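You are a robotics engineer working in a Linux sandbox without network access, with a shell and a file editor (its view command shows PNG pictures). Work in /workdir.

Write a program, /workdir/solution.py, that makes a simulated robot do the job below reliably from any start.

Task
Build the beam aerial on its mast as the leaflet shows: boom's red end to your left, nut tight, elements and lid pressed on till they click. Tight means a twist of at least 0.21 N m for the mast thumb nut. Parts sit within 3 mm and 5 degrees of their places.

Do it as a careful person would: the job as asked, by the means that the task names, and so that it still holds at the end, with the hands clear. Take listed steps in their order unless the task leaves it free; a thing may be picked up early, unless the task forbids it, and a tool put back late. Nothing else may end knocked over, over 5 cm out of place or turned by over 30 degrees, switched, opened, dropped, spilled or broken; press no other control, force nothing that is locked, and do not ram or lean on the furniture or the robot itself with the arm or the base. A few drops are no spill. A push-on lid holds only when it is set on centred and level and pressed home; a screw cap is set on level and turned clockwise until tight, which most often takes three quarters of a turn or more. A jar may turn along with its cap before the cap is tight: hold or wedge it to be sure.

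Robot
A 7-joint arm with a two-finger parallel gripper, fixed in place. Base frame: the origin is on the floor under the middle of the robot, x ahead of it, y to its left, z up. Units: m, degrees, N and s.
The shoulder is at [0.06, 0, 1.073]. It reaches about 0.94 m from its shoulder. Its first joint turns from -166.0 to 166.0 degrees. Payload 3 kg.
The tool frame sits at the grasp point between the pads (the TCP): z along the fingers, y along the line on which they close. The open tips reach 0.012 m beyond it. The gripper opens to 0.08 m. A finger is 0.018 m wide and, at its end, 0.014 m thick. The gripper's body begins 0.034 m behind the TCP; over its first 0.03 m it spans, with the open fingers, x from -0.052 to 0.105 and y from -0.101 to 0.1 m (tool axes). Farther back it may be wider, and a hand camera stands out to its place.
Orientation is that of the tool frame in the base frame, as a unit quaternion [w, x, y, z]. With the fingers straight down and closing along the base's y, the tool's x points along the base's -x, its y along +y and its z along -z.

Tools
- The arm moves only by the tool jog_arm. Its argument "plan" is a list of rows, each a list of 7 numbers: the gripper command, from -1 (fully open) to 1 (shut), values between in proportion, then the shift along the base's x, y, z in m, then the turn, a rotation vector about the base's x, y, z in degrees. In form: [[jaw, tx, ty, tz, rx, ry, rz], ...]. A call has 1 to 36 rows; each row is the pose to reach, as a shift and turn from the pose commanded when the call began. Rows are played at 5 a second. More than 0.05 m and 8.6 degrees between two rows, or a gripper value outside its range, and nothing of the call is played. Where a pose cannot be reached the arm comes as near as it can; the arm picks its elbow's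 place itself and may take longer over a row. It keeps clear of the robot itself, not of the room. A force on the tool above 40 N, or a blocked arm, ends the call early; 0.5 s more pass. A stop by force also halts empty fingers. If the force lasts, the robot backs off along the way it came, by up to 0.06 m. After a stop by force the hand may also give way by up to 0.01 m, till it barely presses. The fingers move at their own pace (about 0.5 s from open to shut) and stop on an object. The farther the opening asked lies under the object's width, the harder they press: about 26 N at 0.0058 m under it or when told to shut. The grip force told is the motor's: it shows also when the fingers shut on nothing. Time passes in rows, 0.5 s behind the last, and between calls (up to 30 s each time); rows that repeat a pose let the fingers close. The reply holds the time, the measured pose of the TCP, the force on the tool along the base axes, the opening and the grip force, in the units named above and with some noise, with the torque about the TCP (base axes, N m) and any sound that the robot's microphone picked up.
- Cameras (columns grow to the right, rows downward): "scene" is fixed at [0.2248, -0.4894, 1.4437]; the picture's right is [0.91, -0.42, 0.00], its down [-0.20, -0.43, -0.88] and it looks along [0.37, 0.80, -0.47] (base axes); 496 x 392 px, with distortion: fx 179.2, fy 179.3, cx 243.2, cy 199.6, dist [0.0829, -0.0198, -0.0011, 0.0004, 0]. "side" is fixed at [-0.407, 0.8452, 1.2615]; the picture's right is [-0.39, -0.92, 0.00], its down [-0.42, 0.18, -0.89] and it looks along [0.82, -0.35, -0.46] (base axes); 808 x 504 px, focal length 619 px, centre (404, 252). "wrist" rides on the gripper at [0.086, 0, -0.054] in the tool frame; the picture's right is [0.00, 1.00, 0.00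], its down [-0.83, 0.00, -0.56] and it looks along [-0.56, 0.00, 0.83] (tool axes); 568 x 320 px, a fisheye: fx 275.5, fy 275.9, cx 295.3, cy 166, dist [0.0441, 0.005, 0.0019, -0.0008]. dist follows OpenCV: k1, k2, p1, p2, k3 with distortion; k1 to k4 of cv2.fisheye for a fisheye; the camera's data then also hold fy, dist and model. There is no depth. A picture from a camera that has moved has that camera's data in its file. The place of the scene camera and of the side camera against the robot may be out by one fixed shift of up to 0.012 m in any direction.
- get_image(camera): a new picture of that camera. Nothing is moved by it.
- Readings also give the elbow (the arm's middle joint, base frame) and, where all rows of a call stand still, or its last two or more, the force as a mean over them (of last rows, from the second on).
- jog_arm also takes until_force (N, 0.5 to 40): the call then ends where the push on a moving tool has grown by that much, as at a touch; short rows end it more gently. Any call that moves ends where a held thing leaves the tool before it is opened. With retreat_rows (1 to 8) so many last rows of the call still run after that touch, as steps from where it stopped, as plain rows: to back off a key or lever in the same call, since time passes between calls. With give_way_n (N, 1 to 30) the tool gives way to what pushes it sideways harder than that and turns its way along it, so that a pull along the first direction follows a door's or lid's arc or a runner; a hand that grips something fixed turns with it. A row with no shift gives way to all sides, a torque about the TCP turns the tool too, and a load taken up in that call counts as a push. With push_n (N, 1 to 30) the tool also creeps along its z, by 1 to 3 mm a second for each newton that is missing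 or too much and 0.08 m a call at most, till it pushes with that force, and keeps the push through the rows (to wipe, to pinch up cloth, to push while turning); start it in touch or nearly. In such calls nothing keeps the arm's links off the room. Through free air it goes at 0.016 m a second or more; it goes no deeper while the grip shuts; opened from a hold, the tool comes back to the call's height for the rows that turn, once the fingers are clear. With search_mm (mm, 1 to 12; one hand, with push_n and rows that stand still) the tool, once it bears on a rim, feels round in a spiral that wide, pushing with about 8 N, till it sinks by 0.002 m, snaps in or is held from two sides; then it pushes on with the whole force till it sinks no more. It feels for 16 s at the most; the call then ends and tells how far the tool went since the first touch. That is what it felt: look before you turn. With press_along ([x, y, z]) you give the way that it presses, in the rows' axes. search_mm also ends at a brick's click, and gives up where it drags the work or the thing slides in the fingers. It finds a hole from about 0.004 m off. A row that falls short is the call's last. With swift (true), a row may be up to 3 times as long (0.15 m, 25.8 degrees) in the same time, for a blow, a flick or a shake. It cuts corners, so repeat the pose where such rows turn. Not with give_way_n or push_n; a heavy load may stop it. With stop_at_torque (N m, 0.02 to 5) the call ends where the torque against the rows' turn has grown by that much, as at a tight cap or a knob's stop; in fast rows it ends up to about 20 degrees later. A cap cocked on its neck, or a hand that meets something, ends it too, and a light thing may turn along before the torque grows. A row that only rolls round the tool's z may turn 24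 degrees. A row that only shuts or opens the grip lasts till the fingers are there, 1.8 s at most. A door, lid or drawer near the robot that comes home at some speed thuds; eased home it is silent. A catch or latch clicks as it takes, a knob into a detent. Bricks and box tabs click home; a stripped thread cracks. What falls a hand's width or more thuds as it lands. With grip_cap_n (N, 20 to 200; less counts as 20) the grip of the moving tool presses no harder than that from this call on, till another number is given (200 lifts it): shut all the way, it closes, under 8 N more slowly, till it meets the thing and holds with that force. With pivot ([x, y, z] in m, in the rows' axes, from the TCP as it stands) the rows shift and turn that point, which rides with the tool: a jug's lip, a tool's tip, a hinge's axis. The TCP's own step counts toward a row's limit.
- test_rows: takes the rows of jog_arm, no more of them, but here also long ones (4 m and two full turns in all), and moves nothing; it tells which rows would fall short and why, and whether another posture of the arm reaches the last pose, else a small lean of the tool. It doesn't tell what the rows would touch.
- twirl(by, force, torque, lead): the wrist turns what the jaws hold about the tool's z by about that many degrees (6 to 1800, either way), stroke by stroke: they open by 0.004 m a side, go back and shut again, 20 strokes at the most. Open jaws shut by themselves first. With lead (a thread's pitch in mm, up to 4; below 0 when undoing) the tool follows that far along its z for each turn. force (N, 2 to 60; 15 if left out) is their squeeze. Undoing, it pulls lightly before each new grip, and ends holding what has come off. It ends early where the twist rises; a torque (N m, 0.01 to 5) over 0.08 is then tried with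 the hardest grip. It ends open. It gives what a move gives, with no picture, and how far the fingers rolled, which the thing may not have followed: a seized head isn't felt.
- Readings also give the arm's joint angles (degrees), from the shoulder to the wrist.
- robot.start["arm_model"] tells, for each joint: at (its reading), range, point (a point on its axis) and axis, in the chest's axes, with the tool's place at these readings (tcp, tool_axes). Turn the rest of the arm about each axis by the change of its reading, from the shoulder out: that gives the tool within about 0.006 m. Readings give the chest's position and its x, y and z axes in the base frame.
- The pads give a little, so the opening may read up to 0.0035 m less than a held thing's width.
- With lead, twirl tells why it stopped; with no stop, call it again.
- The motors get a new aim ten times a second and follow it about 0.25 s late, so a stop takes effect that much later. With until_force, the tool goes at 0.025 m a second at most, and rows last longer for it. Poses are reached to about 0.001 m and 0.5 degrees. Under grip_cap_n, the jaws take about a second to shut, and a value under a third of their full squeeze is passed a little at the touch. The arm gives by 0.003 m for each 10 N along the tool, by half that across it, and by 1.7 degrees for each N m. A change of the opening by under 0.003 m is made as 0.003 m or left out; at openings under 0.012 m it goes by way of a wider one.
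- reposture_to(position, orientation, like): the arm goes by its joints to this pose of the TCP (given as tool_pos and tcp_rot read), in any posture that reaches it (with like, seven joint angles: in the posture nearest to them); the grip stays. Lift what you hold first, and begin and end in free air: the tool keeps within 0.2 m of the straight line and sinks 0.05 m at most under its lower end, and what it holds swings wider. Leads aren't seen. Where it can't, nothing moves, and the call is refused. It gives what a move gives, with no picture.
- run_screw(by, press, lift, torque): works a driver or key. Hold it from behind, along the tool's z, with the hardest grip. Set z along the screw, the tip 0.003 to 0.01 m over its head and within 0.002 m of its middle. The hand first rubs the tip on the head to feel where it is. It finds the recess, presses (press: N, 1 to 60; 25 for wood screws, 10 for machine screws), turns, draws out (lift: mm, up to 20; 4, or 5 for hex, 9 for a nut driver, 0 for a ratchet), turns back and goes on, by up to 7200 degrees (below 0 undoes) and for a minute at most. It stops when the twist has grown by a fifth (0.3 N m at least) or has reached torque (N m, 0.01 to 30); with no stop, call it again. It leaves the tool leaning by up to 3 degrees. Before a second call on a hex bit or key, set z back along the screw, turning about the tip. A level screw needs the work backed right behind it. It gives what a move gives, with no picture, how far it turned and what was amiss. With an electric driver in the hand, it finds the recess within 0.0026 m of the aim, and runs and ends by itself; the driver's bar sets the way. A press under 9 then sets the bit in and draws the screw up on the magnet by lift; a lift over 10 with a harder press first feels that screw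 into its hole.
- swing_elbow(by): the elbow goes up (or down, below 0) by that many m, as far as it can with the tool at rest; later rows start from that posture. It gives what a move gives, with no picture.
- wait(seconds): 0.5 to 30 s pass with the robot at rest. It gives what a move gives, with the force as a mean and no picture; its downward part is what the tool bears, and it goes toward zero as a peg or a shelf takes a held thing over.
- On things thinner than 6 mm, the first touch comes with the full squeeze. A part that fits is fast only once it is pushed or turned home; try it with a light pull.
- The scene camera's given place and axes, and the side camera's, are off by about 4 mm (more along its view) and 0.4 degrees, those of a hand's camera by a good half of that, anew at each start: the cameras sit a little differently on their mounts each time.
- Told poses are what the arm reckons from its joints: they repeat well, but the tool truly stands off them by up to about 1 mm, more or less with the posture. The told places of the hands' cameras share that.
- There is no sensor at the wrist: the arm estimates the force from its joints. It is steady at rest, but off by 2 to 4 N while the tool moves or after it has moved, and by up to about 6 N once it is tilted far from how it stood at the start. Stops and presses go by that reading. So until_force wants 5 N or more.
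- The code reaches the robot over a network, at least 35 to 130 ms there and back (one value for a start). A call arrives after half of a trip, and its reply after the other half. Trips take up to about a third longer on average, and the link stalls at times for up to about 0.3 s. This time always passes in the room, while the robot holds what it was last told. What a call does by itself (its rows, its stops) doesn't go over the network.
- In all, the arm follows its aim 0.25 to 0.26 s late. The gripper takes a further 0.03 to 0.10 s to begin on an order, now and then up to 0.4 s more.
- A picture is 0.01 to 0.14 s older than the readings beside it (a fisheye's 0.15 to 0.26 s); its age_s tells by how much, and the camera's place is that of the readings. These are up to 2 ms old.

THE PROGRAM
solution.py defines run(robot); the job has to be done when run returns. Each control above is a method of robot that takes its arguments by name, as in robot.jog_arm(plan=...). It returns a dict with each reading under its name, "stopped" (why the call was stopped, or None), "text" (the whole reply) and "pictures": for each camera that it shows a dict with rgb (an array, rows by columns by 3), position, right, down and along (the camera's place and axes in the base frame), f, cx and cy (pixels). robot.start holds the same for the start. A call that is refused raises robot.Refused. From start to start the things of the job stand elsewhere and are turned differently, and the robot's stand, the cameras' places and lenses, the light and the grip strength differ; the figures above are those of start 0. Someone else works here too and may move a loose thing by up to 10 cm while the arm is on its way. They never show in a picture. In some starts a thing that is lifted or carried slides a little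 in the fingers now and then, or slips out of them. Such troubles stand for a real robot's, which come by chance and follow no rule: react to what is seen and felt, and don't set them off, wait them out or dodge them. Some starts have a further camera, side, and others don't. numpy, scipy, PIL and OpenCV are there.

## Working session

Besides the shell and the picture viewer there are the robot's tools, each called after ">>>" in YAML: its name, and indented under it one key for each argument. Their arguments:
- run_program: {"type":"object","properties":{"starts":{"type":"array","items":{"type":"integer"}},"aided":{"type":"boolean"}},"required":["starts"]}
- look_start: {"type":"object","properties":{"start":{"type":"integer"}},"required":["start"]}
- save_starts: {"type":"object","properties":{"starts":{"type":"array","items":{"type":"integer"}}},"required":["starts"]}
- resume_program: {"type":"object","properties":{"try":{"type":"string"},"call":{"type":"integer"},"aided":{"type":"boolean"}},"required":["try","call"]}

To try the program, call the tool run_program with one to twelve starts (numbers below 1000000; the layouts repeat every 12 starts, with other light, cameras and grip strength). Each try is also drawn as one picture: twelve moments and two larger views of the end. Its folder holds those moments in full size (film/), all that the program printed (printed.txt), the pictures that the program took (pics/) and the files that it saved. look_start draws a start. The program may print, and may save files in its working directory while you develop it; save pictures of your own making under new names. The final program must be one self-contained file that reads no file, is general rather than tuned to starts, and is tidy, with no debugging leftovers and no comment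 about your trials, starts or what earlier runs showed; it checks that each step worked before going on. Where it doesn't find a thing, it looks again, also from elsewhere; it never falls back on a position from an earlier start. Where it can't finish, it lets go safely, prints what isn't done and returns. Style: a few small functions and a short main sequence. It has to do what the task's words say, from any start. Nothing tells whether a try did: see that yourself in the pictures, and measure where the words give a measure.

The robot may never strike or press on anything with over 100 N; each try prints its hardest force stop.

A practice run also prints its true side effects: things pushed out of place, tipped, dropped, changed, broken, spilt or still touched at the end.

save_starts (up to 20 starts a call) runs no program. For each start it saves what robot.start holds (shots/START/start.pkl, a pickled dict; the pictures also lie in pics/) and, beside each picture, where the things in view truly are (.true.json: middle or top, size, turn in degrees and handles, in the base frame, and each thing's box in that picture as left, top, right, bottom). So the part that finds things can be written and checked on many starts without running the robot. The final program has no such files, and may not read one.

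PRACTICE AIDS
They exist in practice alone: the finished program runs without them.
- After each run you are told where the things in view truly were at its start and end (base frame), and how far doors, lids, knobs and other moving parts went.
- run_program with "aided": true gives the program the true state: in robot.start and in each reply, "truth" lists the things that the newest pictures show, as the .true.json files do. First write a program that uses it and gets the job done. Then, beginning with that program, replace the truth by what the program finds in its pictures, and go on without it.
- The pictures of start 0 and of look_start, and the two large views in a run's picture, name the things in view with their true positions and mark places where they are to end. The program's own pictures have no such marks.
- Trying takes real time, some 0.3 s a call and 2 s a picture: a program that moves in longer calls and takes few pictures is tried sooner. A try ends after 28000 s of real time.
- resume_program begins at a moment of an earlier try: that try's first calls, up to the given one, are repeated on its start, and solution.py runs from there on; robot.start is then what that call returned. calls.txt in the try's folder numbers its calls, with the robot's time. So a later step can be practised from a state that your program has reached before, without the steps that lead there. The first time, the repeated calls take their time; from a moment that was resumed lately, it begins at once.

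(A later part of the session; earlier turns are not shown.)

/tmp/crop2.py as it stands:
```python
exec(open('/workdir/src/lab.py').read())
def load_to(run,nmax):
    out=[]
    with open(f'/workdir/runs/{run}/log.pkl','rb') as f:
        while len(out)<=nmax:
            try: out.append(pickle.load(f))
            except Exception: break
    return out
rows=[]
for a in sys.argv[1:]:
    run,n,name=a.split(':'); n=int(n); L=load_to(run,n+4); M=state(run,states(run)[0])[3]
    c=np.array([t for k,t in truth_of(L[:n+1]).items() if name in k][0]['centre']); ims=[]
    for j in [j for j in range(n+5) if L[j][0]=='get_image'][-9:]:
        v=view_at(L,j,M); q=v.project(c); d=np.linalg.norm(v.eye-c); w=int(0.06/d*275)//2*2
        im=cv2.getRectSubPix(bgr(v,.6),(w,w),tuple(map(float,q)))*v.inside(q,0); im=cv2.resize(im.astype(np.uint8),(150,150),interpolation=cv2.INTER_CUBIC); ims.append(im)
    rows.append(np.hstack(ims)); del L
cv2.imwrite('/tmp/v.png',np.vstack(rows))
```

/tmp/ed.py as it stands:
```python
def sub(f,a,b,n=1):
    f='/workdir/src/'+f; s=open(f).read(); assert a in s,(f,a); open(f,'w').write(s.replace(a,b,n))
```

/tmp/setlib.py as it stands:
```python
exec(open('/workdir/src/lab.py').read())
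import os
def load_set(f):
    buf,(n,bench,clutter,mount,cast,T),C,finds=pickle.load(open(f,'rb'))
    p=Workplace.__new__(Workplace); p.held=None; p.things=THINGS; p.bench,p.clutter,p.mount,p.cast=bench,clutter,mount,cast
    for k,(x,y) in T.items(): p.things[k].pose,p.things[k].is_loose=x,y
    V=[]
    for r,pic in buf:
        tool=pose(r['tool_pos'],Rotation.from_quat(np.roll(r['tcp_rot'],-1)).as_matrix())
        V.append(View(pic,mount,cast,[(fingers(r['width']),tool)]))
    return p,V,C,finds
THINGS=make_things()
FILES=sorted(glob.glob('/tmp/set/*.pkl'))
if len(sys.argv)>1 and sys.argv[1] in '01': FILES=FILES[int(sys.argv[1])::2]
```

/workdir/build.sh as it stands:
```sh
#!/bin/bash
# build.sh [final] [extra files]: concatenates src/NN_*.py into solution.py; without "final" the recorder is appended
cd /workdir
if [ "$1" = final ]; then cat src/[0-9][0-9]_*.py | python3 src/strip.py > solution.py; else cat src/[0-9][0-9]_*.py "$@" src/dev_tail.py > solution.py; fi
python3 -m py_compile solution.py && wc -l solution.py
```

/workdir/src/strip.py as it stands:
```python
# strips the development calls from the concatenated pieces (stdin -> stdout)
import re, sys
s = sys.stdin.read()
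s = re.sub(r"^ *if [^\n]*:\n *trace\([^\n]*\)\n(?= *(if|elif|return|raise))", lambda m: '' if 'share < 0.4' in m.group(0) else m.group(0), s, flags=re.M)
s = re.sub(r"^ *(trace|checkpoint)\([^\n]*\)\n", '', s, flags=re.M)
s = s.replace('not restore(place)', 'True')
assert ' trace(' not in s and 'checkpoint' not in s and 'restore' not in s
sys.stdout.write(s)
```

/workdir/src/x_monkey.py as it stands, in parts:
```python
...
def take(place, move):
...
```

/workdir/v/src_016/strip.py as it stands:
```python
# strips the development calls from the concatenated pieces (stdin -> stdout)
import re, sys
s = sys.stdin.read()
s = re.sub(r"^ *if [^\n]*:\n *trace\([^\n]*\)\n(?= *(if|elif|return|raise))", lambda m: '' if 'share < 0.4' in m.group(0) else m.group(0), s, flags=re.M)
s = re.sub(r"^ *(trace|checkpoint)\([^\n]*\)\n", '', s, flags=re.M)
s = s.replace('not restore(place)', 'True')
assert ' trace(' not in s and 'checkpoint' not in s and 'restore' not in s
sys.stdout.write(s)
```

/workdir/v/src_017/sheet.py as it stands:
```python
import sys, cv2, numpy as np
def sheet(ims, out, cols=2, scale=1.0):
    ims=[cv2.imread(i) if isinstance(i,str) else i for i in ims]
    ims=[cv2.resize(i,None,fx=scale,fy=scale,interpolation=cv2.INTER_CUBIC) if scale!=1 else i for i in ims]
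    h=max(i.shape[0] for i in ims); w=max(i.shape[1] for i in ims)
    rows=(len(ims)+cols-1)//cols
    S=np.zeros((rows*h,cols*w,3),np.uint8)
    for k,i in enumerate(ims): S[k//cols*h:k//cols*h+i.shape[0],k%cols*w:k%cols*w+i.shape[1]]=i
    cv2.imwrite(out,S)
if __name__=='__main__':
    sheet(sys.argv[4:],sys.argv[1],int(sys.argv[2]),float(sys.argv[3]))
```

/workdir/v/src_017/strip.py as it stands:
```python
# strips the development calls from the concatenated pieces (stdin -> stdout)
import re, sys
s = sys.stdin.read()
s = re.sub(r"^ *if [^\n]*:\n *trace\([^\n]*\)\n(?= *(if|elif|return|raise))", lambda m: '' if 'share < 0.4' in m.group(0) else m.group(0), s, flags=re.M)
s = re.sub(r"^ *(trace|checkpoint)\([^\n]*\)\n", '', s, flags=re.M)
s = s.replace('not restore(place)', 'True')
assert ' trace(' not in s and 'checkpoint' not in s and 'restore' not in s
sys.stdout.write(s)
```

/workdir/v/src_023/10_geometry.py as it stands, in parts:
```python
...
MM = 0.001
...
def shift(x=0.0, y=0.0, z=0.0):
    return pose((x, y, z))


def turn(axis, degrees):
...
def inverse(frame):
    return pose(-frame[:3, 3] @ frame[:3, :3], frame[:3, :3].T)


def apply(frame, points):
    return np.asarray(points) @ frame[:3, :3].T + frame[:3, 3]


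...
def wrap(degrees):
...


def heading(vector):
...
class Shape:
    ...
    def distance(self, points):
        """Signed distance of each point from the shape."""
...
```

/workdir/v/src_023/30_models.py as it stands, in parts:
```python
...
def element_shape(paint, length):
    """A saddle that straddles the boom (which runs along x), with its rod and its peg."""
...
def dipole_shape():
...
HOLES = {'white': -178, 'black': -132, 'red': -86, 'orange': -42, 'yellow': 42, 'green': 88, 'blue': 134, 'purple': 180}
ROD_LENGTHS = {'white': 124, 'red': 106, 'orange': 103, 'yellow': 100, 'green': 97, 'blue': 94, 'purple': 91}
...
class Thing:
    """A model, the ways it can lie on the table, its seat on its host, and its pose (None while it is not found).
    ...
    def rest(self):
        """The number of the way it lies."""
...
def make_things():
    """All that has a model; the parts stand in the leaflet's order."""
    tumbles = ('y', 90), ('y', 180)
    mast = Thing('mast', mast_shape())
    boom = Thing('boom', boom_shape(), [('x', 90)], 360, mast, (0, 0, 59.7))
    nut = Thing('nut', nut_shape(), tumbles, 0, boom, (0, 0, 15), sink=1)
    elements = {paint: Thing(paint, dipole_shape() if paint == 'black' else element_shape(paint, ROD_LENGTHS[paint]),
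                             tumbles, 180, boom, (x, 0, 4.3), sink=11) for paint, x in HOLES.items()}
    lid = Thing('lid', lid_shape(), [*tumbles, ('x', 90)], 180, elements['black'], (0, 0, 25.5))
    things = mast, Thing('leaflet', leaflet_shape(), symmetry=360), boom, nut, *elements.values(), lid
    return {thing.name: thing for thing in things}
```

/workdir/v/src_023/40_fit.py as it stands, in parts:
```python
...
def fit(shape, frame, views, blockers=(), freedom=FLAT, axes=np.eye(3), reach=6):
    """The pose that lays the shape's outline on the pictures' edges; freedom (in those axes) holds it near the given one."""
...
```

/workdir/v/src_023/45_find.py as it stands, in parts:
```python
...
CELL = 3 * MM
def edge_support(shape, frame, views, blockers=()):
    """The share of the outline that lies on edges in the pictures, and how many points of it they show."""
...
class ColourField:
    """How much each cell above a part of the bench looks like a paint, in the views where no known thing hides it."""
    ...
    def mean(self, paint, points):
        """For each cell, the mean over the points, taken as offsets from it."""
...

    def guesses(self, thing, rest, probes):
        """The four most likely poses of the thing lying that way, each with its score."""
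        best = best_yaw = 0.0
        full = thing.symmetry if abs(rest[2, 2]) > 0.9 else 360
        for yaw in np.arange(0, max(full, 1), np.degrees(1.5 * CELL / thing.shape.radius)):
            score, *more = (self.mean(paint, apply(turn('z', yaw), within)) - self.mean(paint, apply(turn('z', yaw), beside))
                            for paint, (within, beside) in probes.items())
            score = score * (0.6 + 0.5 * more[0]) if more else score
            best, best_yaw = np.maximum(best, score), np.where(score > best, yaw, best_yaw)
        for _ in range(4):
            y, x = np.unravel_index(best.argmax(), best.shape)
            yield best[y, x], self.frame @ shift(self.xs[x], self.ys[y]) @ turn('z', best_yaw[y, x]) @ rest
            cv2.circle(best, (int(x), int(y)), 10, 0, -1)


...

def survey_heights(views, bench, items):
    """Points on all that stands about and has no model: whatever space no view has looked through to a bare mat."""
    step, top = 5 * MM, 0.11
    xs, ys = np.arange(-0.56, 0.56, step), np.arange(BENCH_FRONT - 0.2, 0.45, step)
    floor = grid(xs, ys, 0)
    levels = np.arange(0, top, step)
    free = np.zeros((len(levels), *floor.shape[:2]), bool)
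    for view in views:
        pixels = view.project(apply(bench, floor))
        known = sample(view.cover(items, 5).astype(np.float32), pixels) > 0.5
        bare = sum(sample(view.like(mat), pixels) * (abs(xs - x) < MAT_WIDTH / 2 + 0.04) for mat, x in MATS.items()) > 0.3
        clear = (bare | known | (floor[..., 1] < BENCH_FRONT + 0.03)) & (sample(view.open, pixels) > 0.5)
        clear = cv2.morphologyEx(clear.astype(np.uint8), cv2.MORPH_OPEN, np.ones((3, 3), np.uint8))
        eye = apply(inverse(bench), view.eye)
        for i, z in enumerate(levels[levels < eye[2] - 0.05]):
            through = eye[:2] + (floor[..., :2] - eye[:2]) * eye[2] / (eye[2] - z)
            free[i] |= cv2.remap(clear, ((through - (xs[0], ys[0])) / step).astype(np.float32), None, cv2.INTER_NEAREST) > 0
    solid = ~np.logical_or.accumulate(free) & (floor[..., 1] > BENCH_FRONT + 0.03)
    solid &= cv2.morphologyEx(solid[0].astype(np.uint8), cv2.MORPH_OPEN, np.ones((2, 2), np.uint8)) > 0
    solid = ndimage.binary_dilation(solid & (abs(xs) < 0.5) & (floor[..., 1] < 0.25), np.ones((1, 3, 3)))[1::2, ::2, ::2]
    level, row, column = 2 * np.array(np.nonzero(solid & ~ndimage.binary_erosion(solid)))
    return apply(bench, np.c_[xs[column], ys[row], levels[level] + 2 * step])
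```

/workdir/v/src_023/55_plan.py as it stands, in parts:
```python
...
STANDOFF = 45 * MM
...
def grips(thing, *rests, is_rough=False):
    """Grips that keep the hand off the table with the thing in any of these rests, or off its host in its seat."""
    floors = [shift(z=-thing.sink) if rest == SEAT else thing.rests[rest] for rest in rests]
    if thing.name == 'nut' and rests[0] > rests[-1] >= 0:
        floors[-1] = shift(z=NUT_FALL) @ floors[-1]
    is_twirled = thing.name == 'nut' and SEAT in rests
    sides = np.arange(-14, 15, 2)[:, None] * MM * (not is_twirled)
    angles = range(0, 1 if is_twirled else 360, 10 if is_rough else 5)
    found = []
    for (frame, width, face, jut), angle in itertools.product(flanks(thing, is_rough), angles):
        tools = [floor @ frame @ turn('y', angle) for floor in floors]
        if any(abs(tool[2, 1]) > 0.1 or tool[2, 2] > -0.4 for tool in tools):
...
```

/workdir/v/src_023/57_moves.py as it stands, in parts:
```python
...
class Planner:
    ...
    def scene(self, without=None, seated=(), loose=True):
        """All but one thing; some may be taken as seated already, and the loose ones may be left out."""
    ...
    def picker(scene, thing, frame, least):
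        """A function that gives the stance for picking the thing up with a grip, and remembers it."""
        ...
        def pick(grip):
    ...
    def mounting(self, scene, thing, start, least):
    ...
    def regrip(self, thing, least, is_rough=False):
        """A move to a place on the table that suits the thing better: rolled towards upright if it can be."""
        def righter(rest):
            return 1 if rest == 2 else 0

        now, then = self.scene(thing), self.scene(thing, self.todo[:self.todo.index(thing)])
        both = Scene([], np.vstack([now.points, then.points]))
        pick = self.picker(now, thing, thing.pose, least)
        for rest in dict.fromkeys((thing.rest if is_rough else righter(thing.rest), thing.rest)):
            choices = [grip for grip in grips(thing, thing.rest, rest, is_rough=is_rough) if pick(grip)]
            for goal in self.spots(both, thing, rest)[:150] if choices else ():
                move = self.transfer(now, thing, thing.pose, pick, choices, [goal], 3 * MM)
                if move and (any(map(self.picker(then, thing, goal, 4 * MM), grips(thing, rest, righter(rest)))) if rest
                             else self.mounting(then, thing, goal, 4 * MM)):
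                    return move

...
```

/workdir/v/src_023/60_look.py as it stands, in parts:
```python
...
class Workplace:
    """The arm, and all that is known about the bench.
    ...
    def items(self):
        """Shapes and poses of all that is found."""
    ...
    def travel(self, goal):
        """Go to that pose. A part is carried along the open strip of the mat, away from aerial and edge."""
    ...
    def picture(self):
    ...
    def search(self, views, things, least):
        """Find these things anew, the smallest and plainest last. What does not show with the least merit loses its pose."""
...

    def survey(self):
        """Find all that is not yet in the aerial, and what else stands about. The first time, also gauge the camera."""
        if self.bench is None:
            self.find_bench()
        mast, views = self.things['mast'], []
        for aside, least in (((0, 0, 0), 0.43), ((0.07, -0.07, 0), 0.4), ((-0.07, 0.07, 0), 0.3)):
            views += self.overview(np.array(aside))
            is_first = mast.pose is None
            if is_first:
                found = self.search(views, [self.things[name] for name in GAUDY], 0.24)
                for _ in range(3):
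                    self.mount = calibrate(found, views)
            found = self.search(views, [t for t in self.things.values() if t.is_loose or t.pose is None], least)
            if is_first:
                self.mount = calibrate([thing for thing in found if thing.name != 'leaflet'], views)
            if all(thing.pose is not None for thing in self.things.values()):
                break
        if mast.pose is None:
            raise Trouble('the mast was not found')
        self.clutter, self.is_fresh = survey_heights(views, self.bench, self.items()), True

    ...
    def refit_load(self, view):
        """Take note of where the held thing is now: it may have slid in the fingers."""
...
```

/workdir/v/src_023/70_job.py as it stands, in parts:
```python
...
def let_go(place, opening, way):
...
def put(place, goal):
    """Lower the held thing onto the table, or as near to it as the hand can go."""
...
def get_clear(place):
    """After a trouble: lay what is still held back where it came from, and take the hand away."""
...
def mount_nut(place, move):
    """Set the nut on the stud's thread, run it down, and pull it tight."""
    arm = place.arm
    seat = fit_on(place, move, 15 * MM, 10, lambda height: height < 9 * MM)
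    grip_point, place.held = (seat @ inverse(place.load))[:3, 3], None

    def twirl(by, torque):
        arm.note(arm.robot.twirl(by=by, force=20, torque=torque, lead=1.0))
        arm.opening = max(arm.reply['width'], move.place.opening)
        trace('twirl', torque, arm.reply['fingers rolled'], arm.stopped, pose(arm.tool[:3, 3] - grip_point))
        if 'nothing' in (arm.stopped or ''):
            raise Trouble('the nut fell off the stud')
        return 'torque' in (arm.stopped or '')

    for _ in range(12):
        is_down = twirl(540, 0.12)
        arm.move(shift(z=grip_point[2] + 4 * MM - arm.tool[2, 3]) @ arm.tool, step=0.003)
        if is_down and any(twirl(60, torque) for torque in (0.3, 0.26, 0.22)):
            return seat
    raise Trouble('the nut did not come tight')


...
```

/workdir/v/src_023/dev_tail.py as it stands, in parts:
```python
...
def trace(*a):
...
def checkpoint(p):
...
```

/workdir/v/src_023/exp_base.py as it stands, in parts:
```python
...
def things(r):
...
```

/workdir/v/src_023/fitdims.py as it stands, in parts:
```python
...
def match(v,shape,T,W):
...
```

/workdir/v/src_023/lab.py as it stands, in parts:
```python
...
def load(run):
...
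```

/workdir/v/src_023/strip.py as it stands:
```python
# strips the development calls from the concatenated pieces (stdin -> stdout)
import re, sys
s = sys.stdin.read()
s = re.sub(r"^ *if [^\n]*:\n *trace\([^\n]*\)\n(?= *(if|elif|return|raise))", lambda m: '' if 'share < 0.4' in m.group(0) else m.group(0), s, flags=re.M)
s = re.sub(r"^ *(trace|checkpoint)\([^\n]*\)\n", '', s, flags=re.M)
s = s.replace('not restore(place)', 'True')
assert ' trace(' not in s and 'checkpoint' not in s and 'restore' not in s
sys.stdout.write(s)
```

```bash
cd /workdir && export OMP_NUM_THREADS=1 OPENBLAS_NUM_THREADS=1 && cat > src/x_boomlift.py <<'E'


# development only: carries the boom to the mast and back, many times
def build(place):
    place.survey(); checkpoint(place)
    boom, slips = place.things['boom'], 0
    for i in range(14):
        try:
            P = place.planner; boom.tries = []
            move = P.mounting(P.scene(boom), boom, boom.pose, 0.5 * MM) if boom.pose is not None and boom.rest == 0 else None
            if move is None:
                print('no move', boom.pose is not None and boom.rest); return
            trace('move', move); home = boom.pose
            take(place, move)
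            place.travel(shift(z=STANDOFF) @ move.goal @ inverse(place.load))
            place.refit_load(place.picture())
            place.travel(shift(z=STANDOFF) @ home @ inverse(place.load))
            put(place, home); let_go(place, move.pick.opening, move.pick.empty[-1]); boom.pose = home
        except Trouble as t:
            print(i, t); trace('TROUBLE', t); get_clear(place); place.survey(); checkpoint(place)
def run(robot): build(Workplace(robot))
E
./build.sh src/x_boomlift.py
```

```text
1460 solution.py
```

>>> run_program:
  starts: [45,51,39,16]
  aided: true

```text
start 45: the program ran to its end; ended at 398 s after 262 calls; force stops 1, the hardest at 40 N; side effects: none; picture: runs/025_start45/film.png
truly, at the start (base frame, m): aerial boom middle [0.282, 0.437, 0.747], turned -44.0 degrees; mast thumb nut middle [0.483, 0.43, 0.747], turned 135.0 degrees; white reflector element middle [0.468, 0.533, 0.753], turned -43.0 degrees; black dipole element middle [0.339, 0.744, 0.757], turned -35.0 degrees; red director element middle [0.54, 0.355, 0.75], turned -147.0 degrees; orange director element middle [0.131, 0.681, 0.75], turned -88.0 degrees; yellow director element middle [0.273, 0.604, 0.753], turned -50.0 degrees; green director element middle [0.207, 0.626, 0.753], turned -35.0 degrees; blue director element middle [0.54, 0.514, 0.753], turned -66.0 degrees; purple director element middle [0.374, 0.549, 0.75], turned -47.0 degrees; dipole lid middle [0.294, 0.817, 0.746], turned -56.0 degrees; blue test lead middle [0.084, 0.777, 0.743]; blue test plug middle [0.187, 0.843, 0.746], turned -45.0 degrees
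truly, at the end (base frame, m): aerial boom middle [0.282, 0.437, 0.747], turned -43.0 degrees; mast thumb nut middle [0.483, 0.43, 0.747], turned 135.0 degrees; white reflector element middle [0.468, 0.533, 0.753], turned -43.0 degrees; black dipole element middle [0.339, 0.744, 0.757], turned -35.0 degrees; red director element middle [0.54, 0.355, 0.75], turned -147.0 degrees; orange director element middle [0.131, 0.681, 0.75], turned -88.0 degrees; yellow director element middle [0.273, 0.604, 0.753], turned -50.0 degrees; green director element middle [0.207, 0.626, 0.753], turned -35.0 degrees; blue director element middle [0.54, 0.514, 0.753], turned -66.0 degrees; purple director element middle [0.374, 0.549, 0.75], turned -47.0 degrees; dipole lid middle [0.294, 0.817, 0.746], turned -56.0 degrees; blue test lead middle [0.084, 0.777, 0.743]; swab tube middle [0.58, 0.226, 0.783], turned -35.0 degrees; blue test plug middle [0.187, 0.843, 0.746], turned -45.0 degrees; flux jar middle [0.64, 0.286, 0.764], turned -35.0 degrees; beam aerial leaflet middle [0.585, 0.758, 0.873], turned -47.0 degrees

start 51: the program ran to its end; ended at 407 s after 262 calls; force stops 0; side effects: none; picture: runs/025_start51/film.png
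truly, at the start (base frame, m): aerial boom middle [0.32, 0.425, 0.747], turned -41.0 degrees; mast thumb nut middle [0.667, 0.496, 0.747], turned -88.0 degrees; white reflector element middle [0.538, 0.443, 0.75], turned 145.0 degrees; black dipole element middle [0.376, 0.536, 0.757], turned -40.0 degrees; red director element middle [0.554, 0.306, 0.75], turned 143.0 degrees; orange director element middle [0.251, 0.664, 0.75], turned -48.0 degrees; yellow director element middle [0.469, 0.47, 0.75], turned -31.0 degrees; green director element middle [0.353, 0.628, 0.753], turned -25.0 degrees; blue director element middle [0.539, 0.372, 0.753], turned -42.0 degrees; purple director element middle [0.412, 0.497, 0.753], turned -50.0 degrees; dipole lid middle [0.478, 0.686, 0.746], turned 61.0 degrees; blue test lead middle [0.154, 0.706, 0.743]
truly, at the end (base frame, m): aerial boom middle [0.321, 0.424, 0.747], turned -42.0 degrees; mast thumb nut middle [0.667, 0.496, 0.747], turned -88.0 degrees; white reflector element middle [0.538, 0.443, 0.75], turned 145.0 degrees; black dipole element middle [0.376, 0.536, 0.757], turned -40.0 degrees; red director element middle [0.554, 0.306, 0.75], turned 143.0 degrees; orange director element middle [0.251, 0.664, 0.75], turned -48.0 degrees; yellow director element middle [0.469, 0.47, 0.75], turned -31.0 degrees; green director element middle [0.353, 0.628, 0.753], turned -25.0 degrees; blue director element middle [0.539, 0.372, 0.753], turned -42.0 degrees; purple director element middle [0.412, 0.497, 0.753], turned -50.0 degrees; dipole lid middle [0.478, 0.686, 0.746], turned 61.0 degrees; blue test lead middle [0.154, 0.706, 0.743]; blue test plug middle [0.258, 0.772, 0.746], turned -45.0 degrees;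 blue test plug middle [0.221, 0.809, 0.746], turned -45.0 degrees; black test lead middle [0.08, 0.78, 0.743]; black test plug middle [0.183, 0.847, 0.746], turned -45.0 degrees

start 39: the program ran to its end; ended at 403 s after 268 calls; force stops 0; side effects: none; picture: runs/025_start39/film.png
truly, at the start (base frame, m): aerial boom middle [0.32, 0.425, 0.747], turned -41.0 degrees; mast thumb nut middle [0.667, 0.496, 0.747], turned -88.0 degrees; white reflector element middle [0.538, 0.443, 0.75], turned 145.0 degrees; black dipole element middle [0.376, 0.536, 0.757], turned -40.0 degrees; red director element middle [0.554, 0.306, 0.75], turned 143.0 degrees; orange director element middle [0.251, 0.664, 0.75], turned -48.0 degrees; yellow director element middle [0.469, 0.47, 0.75], turned -31.0 degrees; green director element middle [0.353, 0.628, 0.753], turned -25.0 degrees; blue director element middle [0.539, 0.372, 0.753], turned -42.0 degrees; purple director element middle [0.412, 0.497, 0.753], turned -50.0 degrees; dipole lid middle [0.478, 0.686, 0.746], turned 61.0 degrees; swab tube middle [0.651, 0.156, 0.783], turned -35.0 degrees; flux jar middle [0.711, 0.216, 0.764], turned -35.0 degrees
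truly, at the end (base frame, m): aerial boom middle [0.32, 0.425, 0.747], turned -41.0 degrees; mast thumb nut middle [0.667, 0.496, 0.747], turned -88.0 degrees; white reflector element middle [0.538, 0.443, 0.75], turned 145.0 degrees; black dipole element middle [0.376, 0.536, 0.757], turned -40.0 degrees; red director element middle [0.554, 0.306, 0.75], turned 143.0 degrees; orange director element middle [0.251, 0.664, 0.75], turned -48.0 degrees; yellow director element middle [0.469, 0.47, 0.75], turned -31.0 degrees; green director element middle [0.353, 0.628, 0.753], turned -25.0 degrees; blue director element middle [0.539, 0.372, 0.753], turned -42.0 degrees; purple director element middle [0.412, 0.497, 0.753], turned -50.0 degrees; dipole lid middle [0.478, 0.686, 0.746], turned 61.0 degrees; blue test lead middle [0.154, 0.706, 0.743]; blue test plug middle [0.258, 0.772, 0.746], turned -45.0 degrees; blue test plug middle [0.221, 0.809, 0.746], turned -45.0 degrees

start 16: the program ran to its end; ended at 410 s after 262 calls; force stops 0; side effects: none; picture: runs/025_start16/film.png
truly, at the start (base frame, m): aerial boom middle [0.197, 0.5, 0.747], turned -44.0 degrees; mast thumb nut middle [0.568, 0.599, 0.747], turned 85.0 degrees; white reflector element middle [0.504, 0.482, 0.75], turned 24.0 degrees; black dipole element middle [0.309, 0.611, 0.757], turned 129.0 degrees; red director element middle [0.522, 0.323, 0.75], turned 78.0 degrees; orange director element middle [0.146, 0.675, 0.75], turned 119.0 degrees; yellow director element middle [0.388, 0.514, 0.753], turned -38.0 degrees; green director element middle [0.234, 0.635, 0.753], turned -57.0 degrees; blue director element middle [0.397, 0.43, 0.753], turned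 -43.0 degrees; purple director element middle [0.302, 0.512, 0.753], turned -28.0 degrees; dipole lid middle [0.414, 0.777, 0.746], turned -106.0 degrees
truly, at the end (base frame, m): aerial boom middle [0.198, 0.5, 0.747], turned -44.0 degrees; mast thumb nut middle [0.568, 0.599, 0.747], turned 85.0 degrees; white reflector element middle [0.504, 0.482, 0.75], turned 24.0 degrees; black dipole element middle [0.309, 0.611, 0.757], turned 129.0 degrees; red director element middle [0.522, 0.323, 0.75], turned 78.0 degrees; orange director element middle [0.146, 0.675, 0.75], turned 119.0 degrees; yellow director element middle [0.388, 0.514, 0.753], turned -38.0 degrees; green director element middle [0.234, 0.635, 0.753], turned -57.0 degrees; blue director element middle [0.397, 0.43, 0.753], turned -43.0 degrees; purple director element middle [0.302, 0.512, 0.753], turned -28.0 degrees; dipole lid middle [0.414, 0.777, 0.746], turned -106.0 degrees; blue test lead middle [0.048, 0.741, 0.743]; blue test plug middle [0.152, 0.808, 0.746], turned -45.0 degrees; blue test plug middle [0.115, 0.845, 0.746], turned -45.0 degrees; black test lead middle [-0.026, 0.815, 0.743]; black test plug middle [0.077, 0.882, 0.746], turned -45.0 degrees
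```

```bash
cd /workdir && export OMP_NUM_THREADS=1 OPENBLAS_NUM_THREADS=1 && cat > /tmp/fs.py <<'E'
exec(open('/workdir/src/lab.py').read())
run=sys.argv[1]; prev=collections.deque(maxlen=4); more=0
with open(f'/workdir/runs/{run}/log.pkl','rb') as f:
    for i in itertools.count():
        try: n,k,r=pickle.load(f)
        except Exception: break
        s=f"{i} {n} rows {len(k.get('plan',[]))} { {a:b for a,b in k.items() if a!='plan'} } last {np.round(k['plan'][-1],4) if 'plan' in k else ''} pos {r.get('tool_pos')} F {r.get('wrist_force')} w {r.get('width')} {r.get('stopped')}"
        if '40' in (r.get('stopped') or ''): print(*prev,sep='\n'); print(s); print(r['text'][:900]); more=3
        elif more: print(s); more-=1
        prev.append(s)
E
python3 /tmp/fs.py 025_start45 | cut -c1-420; grep -h refit runs/025_*/trace.txt | awk '{ if ($0 ~ /\[ ?-?[3-9]\.|\[ ?-?1[0-9]\./) print }' | head
```

```text
239 wait rows 0 {'seconds': 0.5} last  pos [0.4432, 0.6676, 0.8586] F [0.4, -0.5, 0.0] w 0.0148 None
240 get_image rows 0 {'camera': 'wrist'} last  pos None F None w None None
241 jog_arm rows 15 {} last [ 1.    -0.179 -0.213 -0.059 -0.361  0.307  1.411] pos [0.2641, 0.4545, 0.7991] F [-0.1, -1.5, -0.1] w 0.0148 None
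242 jog_arm rows 3 {} last [ 1.    -0.    -0.    -0.02   0.382 -0.61   0.029] pos [0.263, 0.4533, 0.7792] F [1.2, -1.9, 0.4] w 0.0148 None
243 jog_arm rows 7 {'until_force': 7} last [ 1.     0.001  0.001 -0.026 -0.148  0.22  -0.185] pos [0.2635, 0.455, 0.7553] F [-0.2, -1.7, 5.5] w 0.0148 stopped in row 7: the force on the tool passed its limit at 40 N (the readings are from after the stop); the commanded pose is now the measured one
t: 370.8
tool_pos: [0.2635, 0.455, 0.7553]
tcp_rot: [-0.001, 0.928, -0.371, 0.003]
wrist_force: [-0.2, -1.7, 5.5]
wrist_torque: [0.3, 0.3, 0.13]
width: 0.0148
finger_force: 33.3
joint angles: [46.9, 30.6, 15.2, 133.9, -26.5, 18.1, -51.1]
elbow: [0.2011, 0.1822, 1.304]
joints allow a turn about the tool's z of: [230.0, -180.0]
chest position: [0.0, 0.0, 1.073]
chest axes: [[1.0, 0.0, 0.0], [0.0, 1.0, 0.0], [0.0, 0.0, 1.0]]
stops so far: 1, the hardest at 40 N
stopped in row 7: the force on the tool passed its limit at 40 N (the readings are from after the stop); the commanded pose is now the measured one
244 jog_arm rows 2 {} last [0.27 0.   0.   0.   0.   0.   0.  ] pos [0.2634, 0.4549, 0.7553] F [1.4, -1.4, -0.1] w 0.0289 None
245 jog_arm rows 4 {} last [0.27  0.    0.    0.045 0.    0.    0.   ] pos [0.264, 0.4548, 0.8007] F [0.4, 0.3, 0.7] w 0.0289 None
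246 jog_arm rows 5 {} last [ 0.27  -0.001 -0.001 -0.002  0.021  0.362 -0.052] pos [0.2626, 0.4548, 0.7993] F [1.2, -0.7, 0.9] w 0.0289 None
```

```bash
cd /workdir && export OMP_NUM_THREADS=1 OPENBLAS_NUM_THREADS=1 && cat > /tmp/e2.py <<'E'
exec(open('/tmp/setlib.py').read())
for f in FILES:
    p,V,C,finds=load_set(f); out=[]
    def trace(_,name,merit,frame):
        if name=='mast' or name=='leaflet' or name not in C or C[name]['centre'][2]>.77: return
        if frame is None or merit<=.43: out.append(f'{name} low {merit:.2f} t{C[name]["tilt"]}'); return
        e=np.linalg.norm(apply(frame,p.things[name].shape.middle)[:2]-C[name]['centre'][:2])*1e3; t=np.degrees(np.arccos(np.clip(frame[2,2],-1,1)))
        if e>4 or abs(t-C[name]['tilt'])>15: out.append(f'{name} WRONG {merit:.2f} {e:.0f}mm t{t:.0f} vs {C[name]["tilt"]}')
    p.search(V,[p.things[n] for n in p.things if n in finds and n not in ('mast','leaflet')],.43)
    if out: print(os.path.basename(f)[:-4],'; '.join(out),flush=True)
E
time (python3 /tmp/e2.py 0 > /tmp/o0 & python3 /tmp/e2.py 1 > /tmp/o1; wait); cat /tmp/o0 /tmp/o1 | sort > /tmp/e2.old; cat /tmp/e2.old
```

```text
022_start32_116 nut WRONG 0.43 569mm t0 vs 0
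022_start32_169 nut low 0.34 t0
022_start32_222 nut low 0.25 t0
022_start32_299 nut low 0.28 t0
022_start32_323 lid low 0.41 t0
022_start32_92 nut low 0.29 t0
023_start45_221 black low 0.32 t90
023_start45_24 lid WRONG 0.49 2mm t180 vs 0
024_start48_170 nut WRONG 0.62 1mm t0 vs 180
024_start49_121 nut WRONG 0.61 2mm t0 vs 180
024_start50_566 lid WRONG 0.76 2mm t0 vs 180
024_start50_638 lid WRONG 0.75 2mm t0 vs 180
024_start50_710 lid WRONG 0.76 1mm t0 vs 180
024_start50_856 lid WRONG 0.75 2mm t0 vs 180
024_start52_208 black low 0.30 t117
024_start52_282 black low 0.30 t117
024_start52_330 black low 0.30 t117
024_start52_380 black low 0.27 t117
024_start52_404 black low 0.30 t117
024_start52_430 black low 0.31 t117
024_start52_528 black low 0.29 t117
024_start53_154 nut WRONG 0.51 6mm t0 vs 90
024_start53_183 nut WRONG 0.51 6mm t0 vs 90
024_start53_328 nut WRONG 0.53 6mm t0 vs 90
024_start54_360 white WRONG 0.70 5mm t0 vs 0; blue WRONG 0.62 36mm t0 vs 0
024_start54_412 white WRONG 0.71 5mm t0 vs 0; blue WRONG 0.61 36mm t0 vs 0
024_start54_438 white WRONG 0.71 5mm t0 vs 0; blue WRONG 0.56 36mm t0 vs 0
024_start54_464 white WRONG 0.69 5mm t0 vs 0; blue WRONG 0.61 36mm t0 vs 0
024_start55_731 lid WRONG 0.68 1mm t0 vs 180
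real	7m20.857s
user	14m17.304s
sys	0m0.851s
```

```bash
cd /workdir && export OMP_NUM_THREADS=1 OPENBLAS_NUM_THREADS=1 && grep lid runs/023_start45/trace.txt | head -8 | cut -c1-150; grep 023_start45 /tmp/e1.out; cat > /tmp/e3.py <<'E'
exec(open('/tmp/setlib.py').read())
for a in sys.argv[1:]:
    f,name=a.split(':'); p,V,C,finds=load_set(f'/tmp/set/{f}.pkl'); th=p.things[name]; th.pose=None; others=p.items()
    field=ColourField(V,p.bench@shift(0,-.05),.45,.29,others); print(a,C[name])
    G=sorted((g for way in zip(th.rests,th.probes) for g in field.guesses(th,*way)),key=lambda g:-g[0])
    for sc,F0 in G[:10]:
        F=fit(th.shape,F0,V,others); sh,c=edge_support(th.shape,F,V,others)
        print('  %.2f'%sc,'t%.0f'%np.degrees(np.arccos(F[2,2].clip(-1,1))),(apply(F,th.shape.middle)*1e3).round(),'yaw %.0f>%.0f'%(heading(F0[:3,1])-90,heading(F[:3,1])-90),'%.2f %d'%(sh,c))
E
python3 /tmp/e3.py 023_start45_24:lid 023_start45_221:black 024_start53_154:nut 022_start32_323:lid; grep -A3 '^221 .*find black' runs/023_start45/trace.txt | cut -c1-120; grep 'find black' runs/023_start45/trace.txt | cut -c1-100
```

```text
24 36 find lid 0.49 [293.9 815.1 752.6][ -84.9 -158.7   -0. ]
60 115 move lid rest 2 lean 30 30 w32 a120.0 open 46 46 cost 1.4 0.0
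63 124 refit lid 0.54 123.60 [0.5 0.3 0. ][ 0.   0.  -0.4]
66 128 grip lid -0.1mm 33.40 [ 0.1 -0.7 -0.1][-0.1 -0.  -0.2]
68 129 refit lid 0.48 131.00 [-1. -0.  0.][0.  0.  0.3]
73 141 refit lid 0.30 131.00 [ 0.3  0.5 -0.1][ 0.2  0.  -0.1]
75 146 down lid True [0.2 0.2 0.6][0. 0. 0.]
79 149 refit lid 0.50 123.60 [-4.8  0.3  0. ][-0.   0.   0.4]
lid up   023_start45_185 0.74 348 | 0.54 520  ratio 0.73  ev -46
lid up   023_start45_221 0.72 347 | 0.52 518  ratio 0.73  ev -45
lid up   023_start45_24 0.77 388 | 0.60 552  ratio 0.78  ev -35
lid up   023_start45_412 0.73 344 | 0.54 514  ratio 0.74  ev -43
nut up   023_start45_24 0.88 328 | 0.47 432  ratio 0.53  ev -128
023_start45_24:lid {'name': 'dipole lid', 'centre': [0.294, 0.817, 0.746], 'size': [0.032, 0.038, 0.012], 'yaw': -56.0, 'tilt': 0, 'foot_top_z': [0.74, 0.752]}
  0.80 t180 [294. 815. 746.] yaw -46>-56 0.60 552
  0.79 t0 [293. 817. 746.] yaw -233>-237 0.43 389
  0.55 t90 [697. 333. 759.] yaw -15>-194 0.19 314
  0.55 t0 [720. 332. 746.] yaw 66>67 0.19 218
  0.54 t90 [698. 331. 756.] yaw -121>-116 0.21 272
  0.52 t90 [620. 278. 756.] yaw 46>49 0.38 362
  0.52 t90 [292. 810. 756.] yaw -111>-113 0.26 369
  0.52 t180 [730. 327. 746.] yaw 76>74 0.16 299
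  0.48 t90 [612. 283. 759.] yaw -36>-51 0.35 310
  0.47 t90 [287. 804. 759.] yaw -60>-180 0.30 395
023_start45_221:black {'name': 'black dipole element', 'centre': [0.303, 0.449, 0.756], 'size': [0.032, 0.119, 0.034], 'yaw': -17.0, 'tilt': 90, 'foot_top_z': [0.74, 0.772]}
  0.38 t90 [659. 267. 756.] yaw 15>17 0.16 870
  0.38 t0 [663. 266. 757.] yaw -7>-4 0.18 826
  0.37 t180 [672. 266. 757.] yaw -29>-26 0.13 894
  0.36 t90 [304. 447. 756.] yaw -200>-200 0.45 917
  0.35 t90 [661. 266. 756.] yaw -231>-231 0.15 848
  0.32 t90 [661. 269. 756.] yaw -82>-85 0.18 878
  0.32 t180 [ 350. 1085.  757.] yaw -46>-48 0.28 474
  0.30 t180 [301. 447. 757.] yaw -15>-15 0.32 885
  0.28 t0 [300. 446. 757.] yaw -20>-20 0.31 913
  0.28 t0 [ 355. 1079.  757.] yaw 20>19 0.22 506
024_start53_154:nut {'name': 'mast thumb nut', 'centre': [0.567, 0.323, 0.753], 'size': [0.028, 0.027, 0.014], 'yaw': -176.0, 'tilt': 90, 'foot_top_z': [0.734, 0.772]}
  0.60 t90 [565. 323. 753.] yaw -84>-68 0.51 241
  0.53 t0 [570. 318. 747.] yaw -46>-46 0.61 193
  0.50 t180 [620. 257. 747.] yaw -46>-46 0.19 265
  0.49 t180 [573. 316. 747.] yaw -46>-46 0.49 256
  0.44 t90 [610. 258. 753.] yaw -46>-53 0.11 263
  0.44 t0 [617. 262. 747.] yaw -46>-46 0.16 202
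  0.35 t90 [597. 288. 753.] yaw -84>-78 0.22 251
  0.35 t0 [595. 280. 747.] yaw -46>-46 0.19 201
  0.30 t0 [ 31. 913. 747.] yaw -46>-46 0.30 176
  0.29 t180 [595. 284. 747.] yaw -46>-46 0.18 264
022_start32_323:lid {'name': 'dipole lid', 'centre': [0.611, 0.005, 0.746], 'size': [0.032, 0.038, 0.012], 'yaw': -90.0, 'tilt': 0, 'foot_top_z': [0.74, 0.752]}
  0.72 t0 [609.   3. 746.] yaw 2>1 0.42 210
  0.70 t180 [609.   3. 746.] yaw 2>1 0.32 298
  0.59 t90 [606.  16. 759.] yaw 2>63 0.42 305
  0.57 t90 [ 587. -150.  756.] yaw 2>3 0.44 288
  0.56 t90 [ 586. -139.  759.] yaw -80>-265 0.42 263
  0.55 t90 [610.  16. 756.] yaw 83>-270 0.49 211
  0.53 t180 [ 692. -170.  746.] yaw 22>21 0.18 432
  0.53 t0 [ 707. -199.  746.] yaw 83>-263 0.13 281
  0.52 t0 [ 693. -166.  746.] yaw 22>29 0.17 302
  0.50 t90 [ 676. -146.  756.] yaw -175>-171 0.21 345
221 550 find black 0.31 [319.6 441.1 755.8][-116.5   20.4  116.5]
221 550 find red 0.66 [545.5 364.2 749.8][ 89.1  53.9 -89.1]
221 550 find orange 0.70 [133.1 691.4 749.8][ 75.8  64.8 -75.8]
221 550 find yellow 0.70 [272.9 602.4 740. ][ -0.   -0.  128.7]
24 36 find black 0.54 [340.4 741.5 740. ][  0.   -0.  -34.8]
24 36 find black 0.60 [339.3 742.  740. ][  0.   -0.  -35.1]
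185 491 find black 0.55 [395.4 450.  740. ][-0.  0.  6.]
221 550 find black 0.31 [319.6 441.1 755.8][-116.5   20.4  116.5]
245 593 find black 0.50 [287.  453.  755.8][ 14.4  89.2 -14.4]
```

```bash
cd /workdir && export OMP_NUM_THREADS=1 OPENBLAS_NUM_THREADS=1 && python3 - <<'E'
exec(open('/tmp/ed.py').read())
s=open('/workdir/src/45_find.py').read()
a=s.index('    def guesses(self, thing, rest, probes):'); b=s.index('def survey_heights')
s=s[:a]+'''    def match(self, probes, yaw):
        """For each cell, how well the colours suit a thing that lies there with that yaw."""
        first, *more = (self.mean(paint, apply(turn('z', yaw), within)) - self.mean(paint, apply(turn('z', yaw), beside))
                        for paint, (within, beside) in probes.items())
        return first * (0.6 + 0.5 * more[0]) if more else first

    def guesses(self, thing, rest, probes):
        """Poses of the thing lying that way, with their scores: the four likeliest places, each with its likely yaws."""
        period = max(1, thing.symmetry) if abs(rest[2, 2]) > 0.99 else 360
        yaws = np.arange(0, period, np.degrees(1.5 * CELL / thing.shape.radius))
        scores = np.array([self.match(probes, yaw) for yaw in yaws])
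        for _ in range(4):
            peak, (_, row, column) = scores.max(), np.unravel_index(scores.argmax(), scores.shape)
            rows, columns = (slice(max(0, i - 10), i + 11) for i in (row, column))
            near = scores[:, rows, columns]
            while near.max() > max(0.12, 0.8 * peak):
                i, y, x = np.unravel_index(near.argmax(), near.shape)
                yield near.max(), self.frame @ shift(self.xs[columns][x], self.ys[rows][y]) @ turn('z', yaws[i]) @ rest
                near[abs((yaws - yaws[i] + period / 2) % period - period / 2) < 50] = 0
            near[:] = 0


def find(thing, field, others):
    """The thing's best pose in the field, with a merit from 0 to 1."""
    guesses = [guess for way in zip(thing.rests, thing.probes) for guess in field.guesses(thing, *way)]
    least, results = 0.55 * max((score for score, _ in guesses), default=0), []
    for score, frame in guesses:
        if score > least:
            frame = fit(thing.shape, frame, field.views, others, reach=24 if thing.name == 'leaflet' else 6)
            middle = apply(frame, thing.shape.middle)
            if all(shape.distance(apply(inverse(where), middle[None]))[0] > 5 * MM for shape, where in others):
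                share, count = edge_support(thing.shape, frame, field.views, others)
                share *= (1 if frame[2, 2] > 0.9 else 0.95) * count / (count + 20)
                results.append((share * min(1, 0.4 + score), (share - 0.4) * count, middle, frame))
    if not results:
        return 0.0, None
    merit, _, place, _ = max(results, key=lambda result: result[0])
    return merit, max((r for r in results if r[0] > 0.8 * merit and np.linalg.norm(r[2] - place) < 0.02), key=lambda r: r[1])[3]


'''+s[b:]
open('/workdir/src/45_find.py','w').write(s)
sub('30_models.py','''    elements = {paint: Thing(paint, dipole_shape() if paint == 'black' else element_shape(paint, ROD_LENGTHS[paint]),
                             tumbles, 180, boom, (x, 0, 4.3), sink=11) for paint, x in HOLES.items()}
''','''    models = {paint: (element_shape(paint, length), tumbles) for paint, length in ROD_LENGTHS.items()}
    models['black'] = dipole_shape(), (('y', 90), ('y', 115), ('y', 169))
    elements = {paint: Thing(paint, *models[paint], 180, boom, (x, 0, 4.3), sink=11) for paint, x in HOLES.items()}
''')
E
sed -i 's/^def load_set(f):/def load_set(f):/' /tmp/setlib.py
cat > /tmp/e2.py <<'E'
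exec(open('/tmp/setlib.py').read())
for f in FILES:
    p,V,C,finds=load_set(f); out=[]; t0=time.time()
    def trace(_,name,merit,frame):
        if name=='mast' or name=='leaflet' or name not in C or C[name]['centre'][2]>.77: return
        if frame is None or merit<=.43: out.append(f'{name} low {merit:.2f} t{C[name]["tilt"]}'); return
        e=np.linalg.norm(apply(frame,p.things[name].shape.middle)[:2]-C[name]['centre'][:2])*1e3; t=np.degrees(np.arccos(np.clip(frame[2,2],-1,1)))
        dy=heading(frame[:3,1])-90-C[name]['yaw']; dy=wrap(dy) if name=='boom' else wrap(2*dy)/2 if name!='nut' and t<5 else 0
        if e>4 or abs(t-C[name]['tilt'])>15 or abs(dy)>6: out.append(f'{name} WRONG {merit:.2f} {e:.0f}mm t{t:.0f} vs {C[name]["tilt"]} dyaw {dy:.0f}')
    p.search(V,[p.things[n] for n in p.things if n in finds and n not in ('mast','leaflet')],.43)
    if out: print(os.path.basename(f)[:-4],round(time.time()-t0),'; '.join(out),flush=True)
E
time (python3 /tmp/e2.py 0 > /tmp/o0 & python3 /tmp/e2.py 1 > /tmp/o1; wait); cat /tmp/o0 /tmp/o1 | sort > /tmp/e2.new; cat /tmp/e2.new
```

```text
Still running in the background as job /tmp/bash_jobs.1000/a22204fa6a92 (pid 7039).
```

```bash
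cd /workdir && python3 - <<'E'
exec(open('/tmp/ed.py').read())
sub('55_plan.py','if thing.name == \'nut\' and rests[0] > rests[-1] >= 0:','if thing.name == \'nut\' and rests[0] > rests[-1] >= 0:')
sub('57_moves.py','''        def righter(rest):
            return 1 if rest == 2 else 0

''','''        def suits(goal, rest):
            if rest == 0:
                return self.mounting(then, thing, goal, 4 * MM)
            return any(map(self.picker(then, thing, goal, 4 * MM), grips(thing, rest, righter if rest == thing.rest else rest)))

        righter = 1 if thing.rests[thing.rest][2, 2] < -0.1 else 0
''')
sub('57_moves.py','''(thing.rest if is_rough else righter(thing.rest), thing.rest)''','''(thing.rest if is_rough else righter, thing.rest)''')
sub('57_moves.py','''                if move and (any(map(self.picker(then, thing, goal, 4 * MM), grips(thing, rest, righter(rest)))) if rest
                             else self.mounting(then, thing, goal, 4 * MM)):
''','''                if move and suits(goal, rest):
''')
sub('70_job.py','lambda height: height < 9 * MM)','lambda height: 1 * MM < height < 9 * MM)')
sub('60_look.py','''    def survey(self):
        """Find all that is not yet in the aerial, and what else stands about. The first time, also gauge the camera."""''','''    def survey(self, is_thorough=False):
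        """Find all that is not yet in the aerial, and what else stands about. The first time, also gauge the camera.

        Up to three rounds of pictures are taken, till all is found; a thorough survey takes them all.
        """''')
sub('60_look.py','''            if all(thing.pose is not None for thing in self.things.values()):''','''            if not is_thorough and all(thing.pose is not None for thing in self.things.values()):''')
sub('70_job.py','place.survey()','place.survey(is_thorough=troubles[todo[0]] % 3 == 2)')
E
grep -h 'search nut' runs/02[234]_*/trace.txt | awk '{print $5}' | tr '\n' ' '
```

```text
6.1mm 6.1mm 5.4mm 6.3mm 5.7mm 6.2mm 5.8mm 5.7mm 5.6mm 6.2mm 6.6mm 6.4mm 5.2mm 5.8mm 5.6mm 5.1mm 5.2mm 5.5mm 5.9mm 6.3mm 6.0mm 6.3mm 5.8mm -4.2mm 5.8mm 5.3mm 5.9mm 5.4mm 
```

```bash
cat /tmp/bash_jobs.1000/a22204fa6a92/stdout /tmp/bash_jobs.1000/a22204fa6a92/stderr
```

```text
022_start32_116 18 nut WRONG 0.43 569mm t0 vs 0 dyaw 0
022_start32_169 16 nut low 0.28 t0
022_start32_222 15 nut low 0.28 t0
022_start32_299 19 nut low 0.31 t0
022_start32_92 15 nut low 0.29 t0
023_start45_24 20 lid WRONG 0.55 2mm t180 vs 0 dyaw 0
024_start53_154 14 nut WRONG 0.51 6mm t0 vs 90 dyaw 0
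024_start54_360 14 white WRONG 0.70 5mm t0 vs 0 dyaw -1; blue WRONG 0.62 36mm t0 vs 0 dyaw -3
024_start54_412 14 white WRONG 0.71 5mm t0 vs 0 dyaw -1; blue WRONG 0.61 36mm t0 vs 0 dyaw -3
024_start54_438 15 white WRONG 0.71 5mm t0 vs 0 dyaw -2; blue WRONG 0.56 36mm t0 vs 0 dyaw -3
024_start54_464 15 white WRONG 0.69 5mm t0 vs 0 dyaw -2; blue WRONG 0.61 36mm t0 vs 0 dyaw -3

real	12m25.654s
user	23m47.400s
sys	0m2.223s
```

```bash
cd /workdir && export OMP_NUM_THREADS=1 OPENBLAS_NUM_THREADS=1 && python3 /tmp/e3.py 023_start45_24:lid 022_start32_169:nut 022_start32_116:nut | cut -c1-200; python3 /tmp/crop2.py 023_start45:24:lid 022_start32:169:nut 022_start32:116:nut; grep -E 'find (nut)|TROUBLE' runs/022_start32/trace.txt | head -20 | cut -c1-100
```

```text
023_start45_24:lid {'name': 'dipole lid', 'centre': [0.294, 0.817, 0.746], 'size': [0.032, 0.038, 0.012], 'yaw': -56.0, 'tilt': 0, 'foot_top_z': [0.74, 0.752]}
  0.80 t180 [294. 815. 746.] yaw -46>-56 0.60 552
  0.79 t0 [293. 817. 746.] yaw -233>-237 0.43 389
  0.78 t180 [292. 816. 746.] yaw 15>22 0.33 557
  0.73 t0 [295. 819. 746.] yaw 35>34 0.51 387
  0.65 t180 [293. 817. 746.] yaw 66>57 0.30 548
  0.55 t90 [697. 333. 759.] yaw -15>-194 0.19 314
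  0.55 t0 [720. 332. 746.] yaw 66>67 0.19 218
  0.54 t90 [698. 331. 756.] yaw -121>-116 0.21 272
  0.52 t90 [620. 278. 756.] yaw 46>49 0.38 362
  0.52 t0 [730. 335. 746.] yaw -26>-21 0.26 217
022_start32_169:nut {'name': 'mast thumb nut', 'centre': [0.788, 0.09, 0.747], 'size': [0.028, 0.027, 0.014], 'yaw': 43.0, 'tilt': 0, 'foot_top_z': [0.74, 0.754]}
  0.54 t0 [947. 615. 747.] yaw -90>-90 0.30 163
  0.53 t180 [950. 619. 747.] yaw -90>-90 0.26 176
  0.49 t180 [ 620. -207.  747.] yaw -90>-90 0.17 265
  0.49 t90 [953. 615. 753.] yaw -128>-127 0.25 135
  0.47 t90 [962. 628. 753.] yaw -73>-84 0.20 144
  0.47 t90 [ 627. -185.  753.] yaw 12>8 0.21 242
  0.46 t90 [ 629. -186.  753.] yaw -179>-180 0.19 242
  0.45 t90 [957. 624. 753.] yaw -247>-249 0.29 168
  0.45 t90 [963. 625. 753.] yaw 29>32 0.28 180
  0.43 t90 [ 626. -186.  753.] yaw -39>-42 0.17 263
022_start32_116:nut {'name': 'mast thumb nut', 'centre': [0.788, 0.09, 0.747], 'size': [0.028, 0.027, 0.014], 'yaw': 43.0, 'tilt': 0, 'foot_top_z': [0.74, 0.754]}
  0.57 t0 [963. 632. 747.] yaw -90>-90 0.52 121
  0.53 t180 [946. 614. 747.] yaw -90>-90 0.43 149
  0.49 t90 [ 609. -189.  753.] yaw -264>-267 0.25 201
  0.48 t90 [ 605. -191.  753.] yaw -128>-130 0.17 227
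  0.46 t180 [ 614. -198.  747.] yaw -90>-90 0.19 244
  0.46 t90 [ 604. -191.  753.] yaw 45>44 0.23 224
  0.44 t90 [ 605. -185.  753.] yaw -179>-177 0.17 226
  0.42 t90 [958. 624. 753.] yaw 62>64 0.36 114
  0.42 t90 [943. 606. 753.] yaw -90>-88 0.44 98
  0.41 t90 [960. 631. 753.] yaw -22>-14 0.45 114
24 37 find nut 0.83 [765.9  25.3 740. ][ -0.   -0.  -86.8]
66 143 TROUBLE the nut part is not where it was
92 183 find nut 0.29 [599.8 325.1 753.5][ 4.2 89.9 -4.2]
116 227 find nut 0.34 [940.  607.2 740. ][  0.    0.  -89.9]
140 278 find nut 0.74 [787.2  90.4 740. ][ -0.    0.  -89.7]
143 306 TROUBLE the nut part is not where it was
169 345 find nut 0.33 [932.6 599.6 753.5][-102.9   39.4  102.9]
193 390 find nut 0.58 [787.2  90.3 740. ][ -0.    0.  -89.7]
196 412 TROUBLE the nut part is not where it was
222 451 find nut 0.30 [599.4 323.6 753.5][ 2.7 90.  -2.7]
246 496 find nut 0.56 [787.2  90.4 740. ][ -0.    0.  -89.6]
249 517 TROUBLE the nut part is not where it was
275 556 find nut 0.25 [614.1 322.4 753.5][-122.9    9.1  122.9]
299 600 find nut 0.34 [938.9 606.9 740. ][  0.   -0.  -90.1]
323 651 find nut 0.74 [787.2  90.5 740. ][ -0.    0.  -86.7]
326 679 TROUBLE the nut part is not where it was
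```

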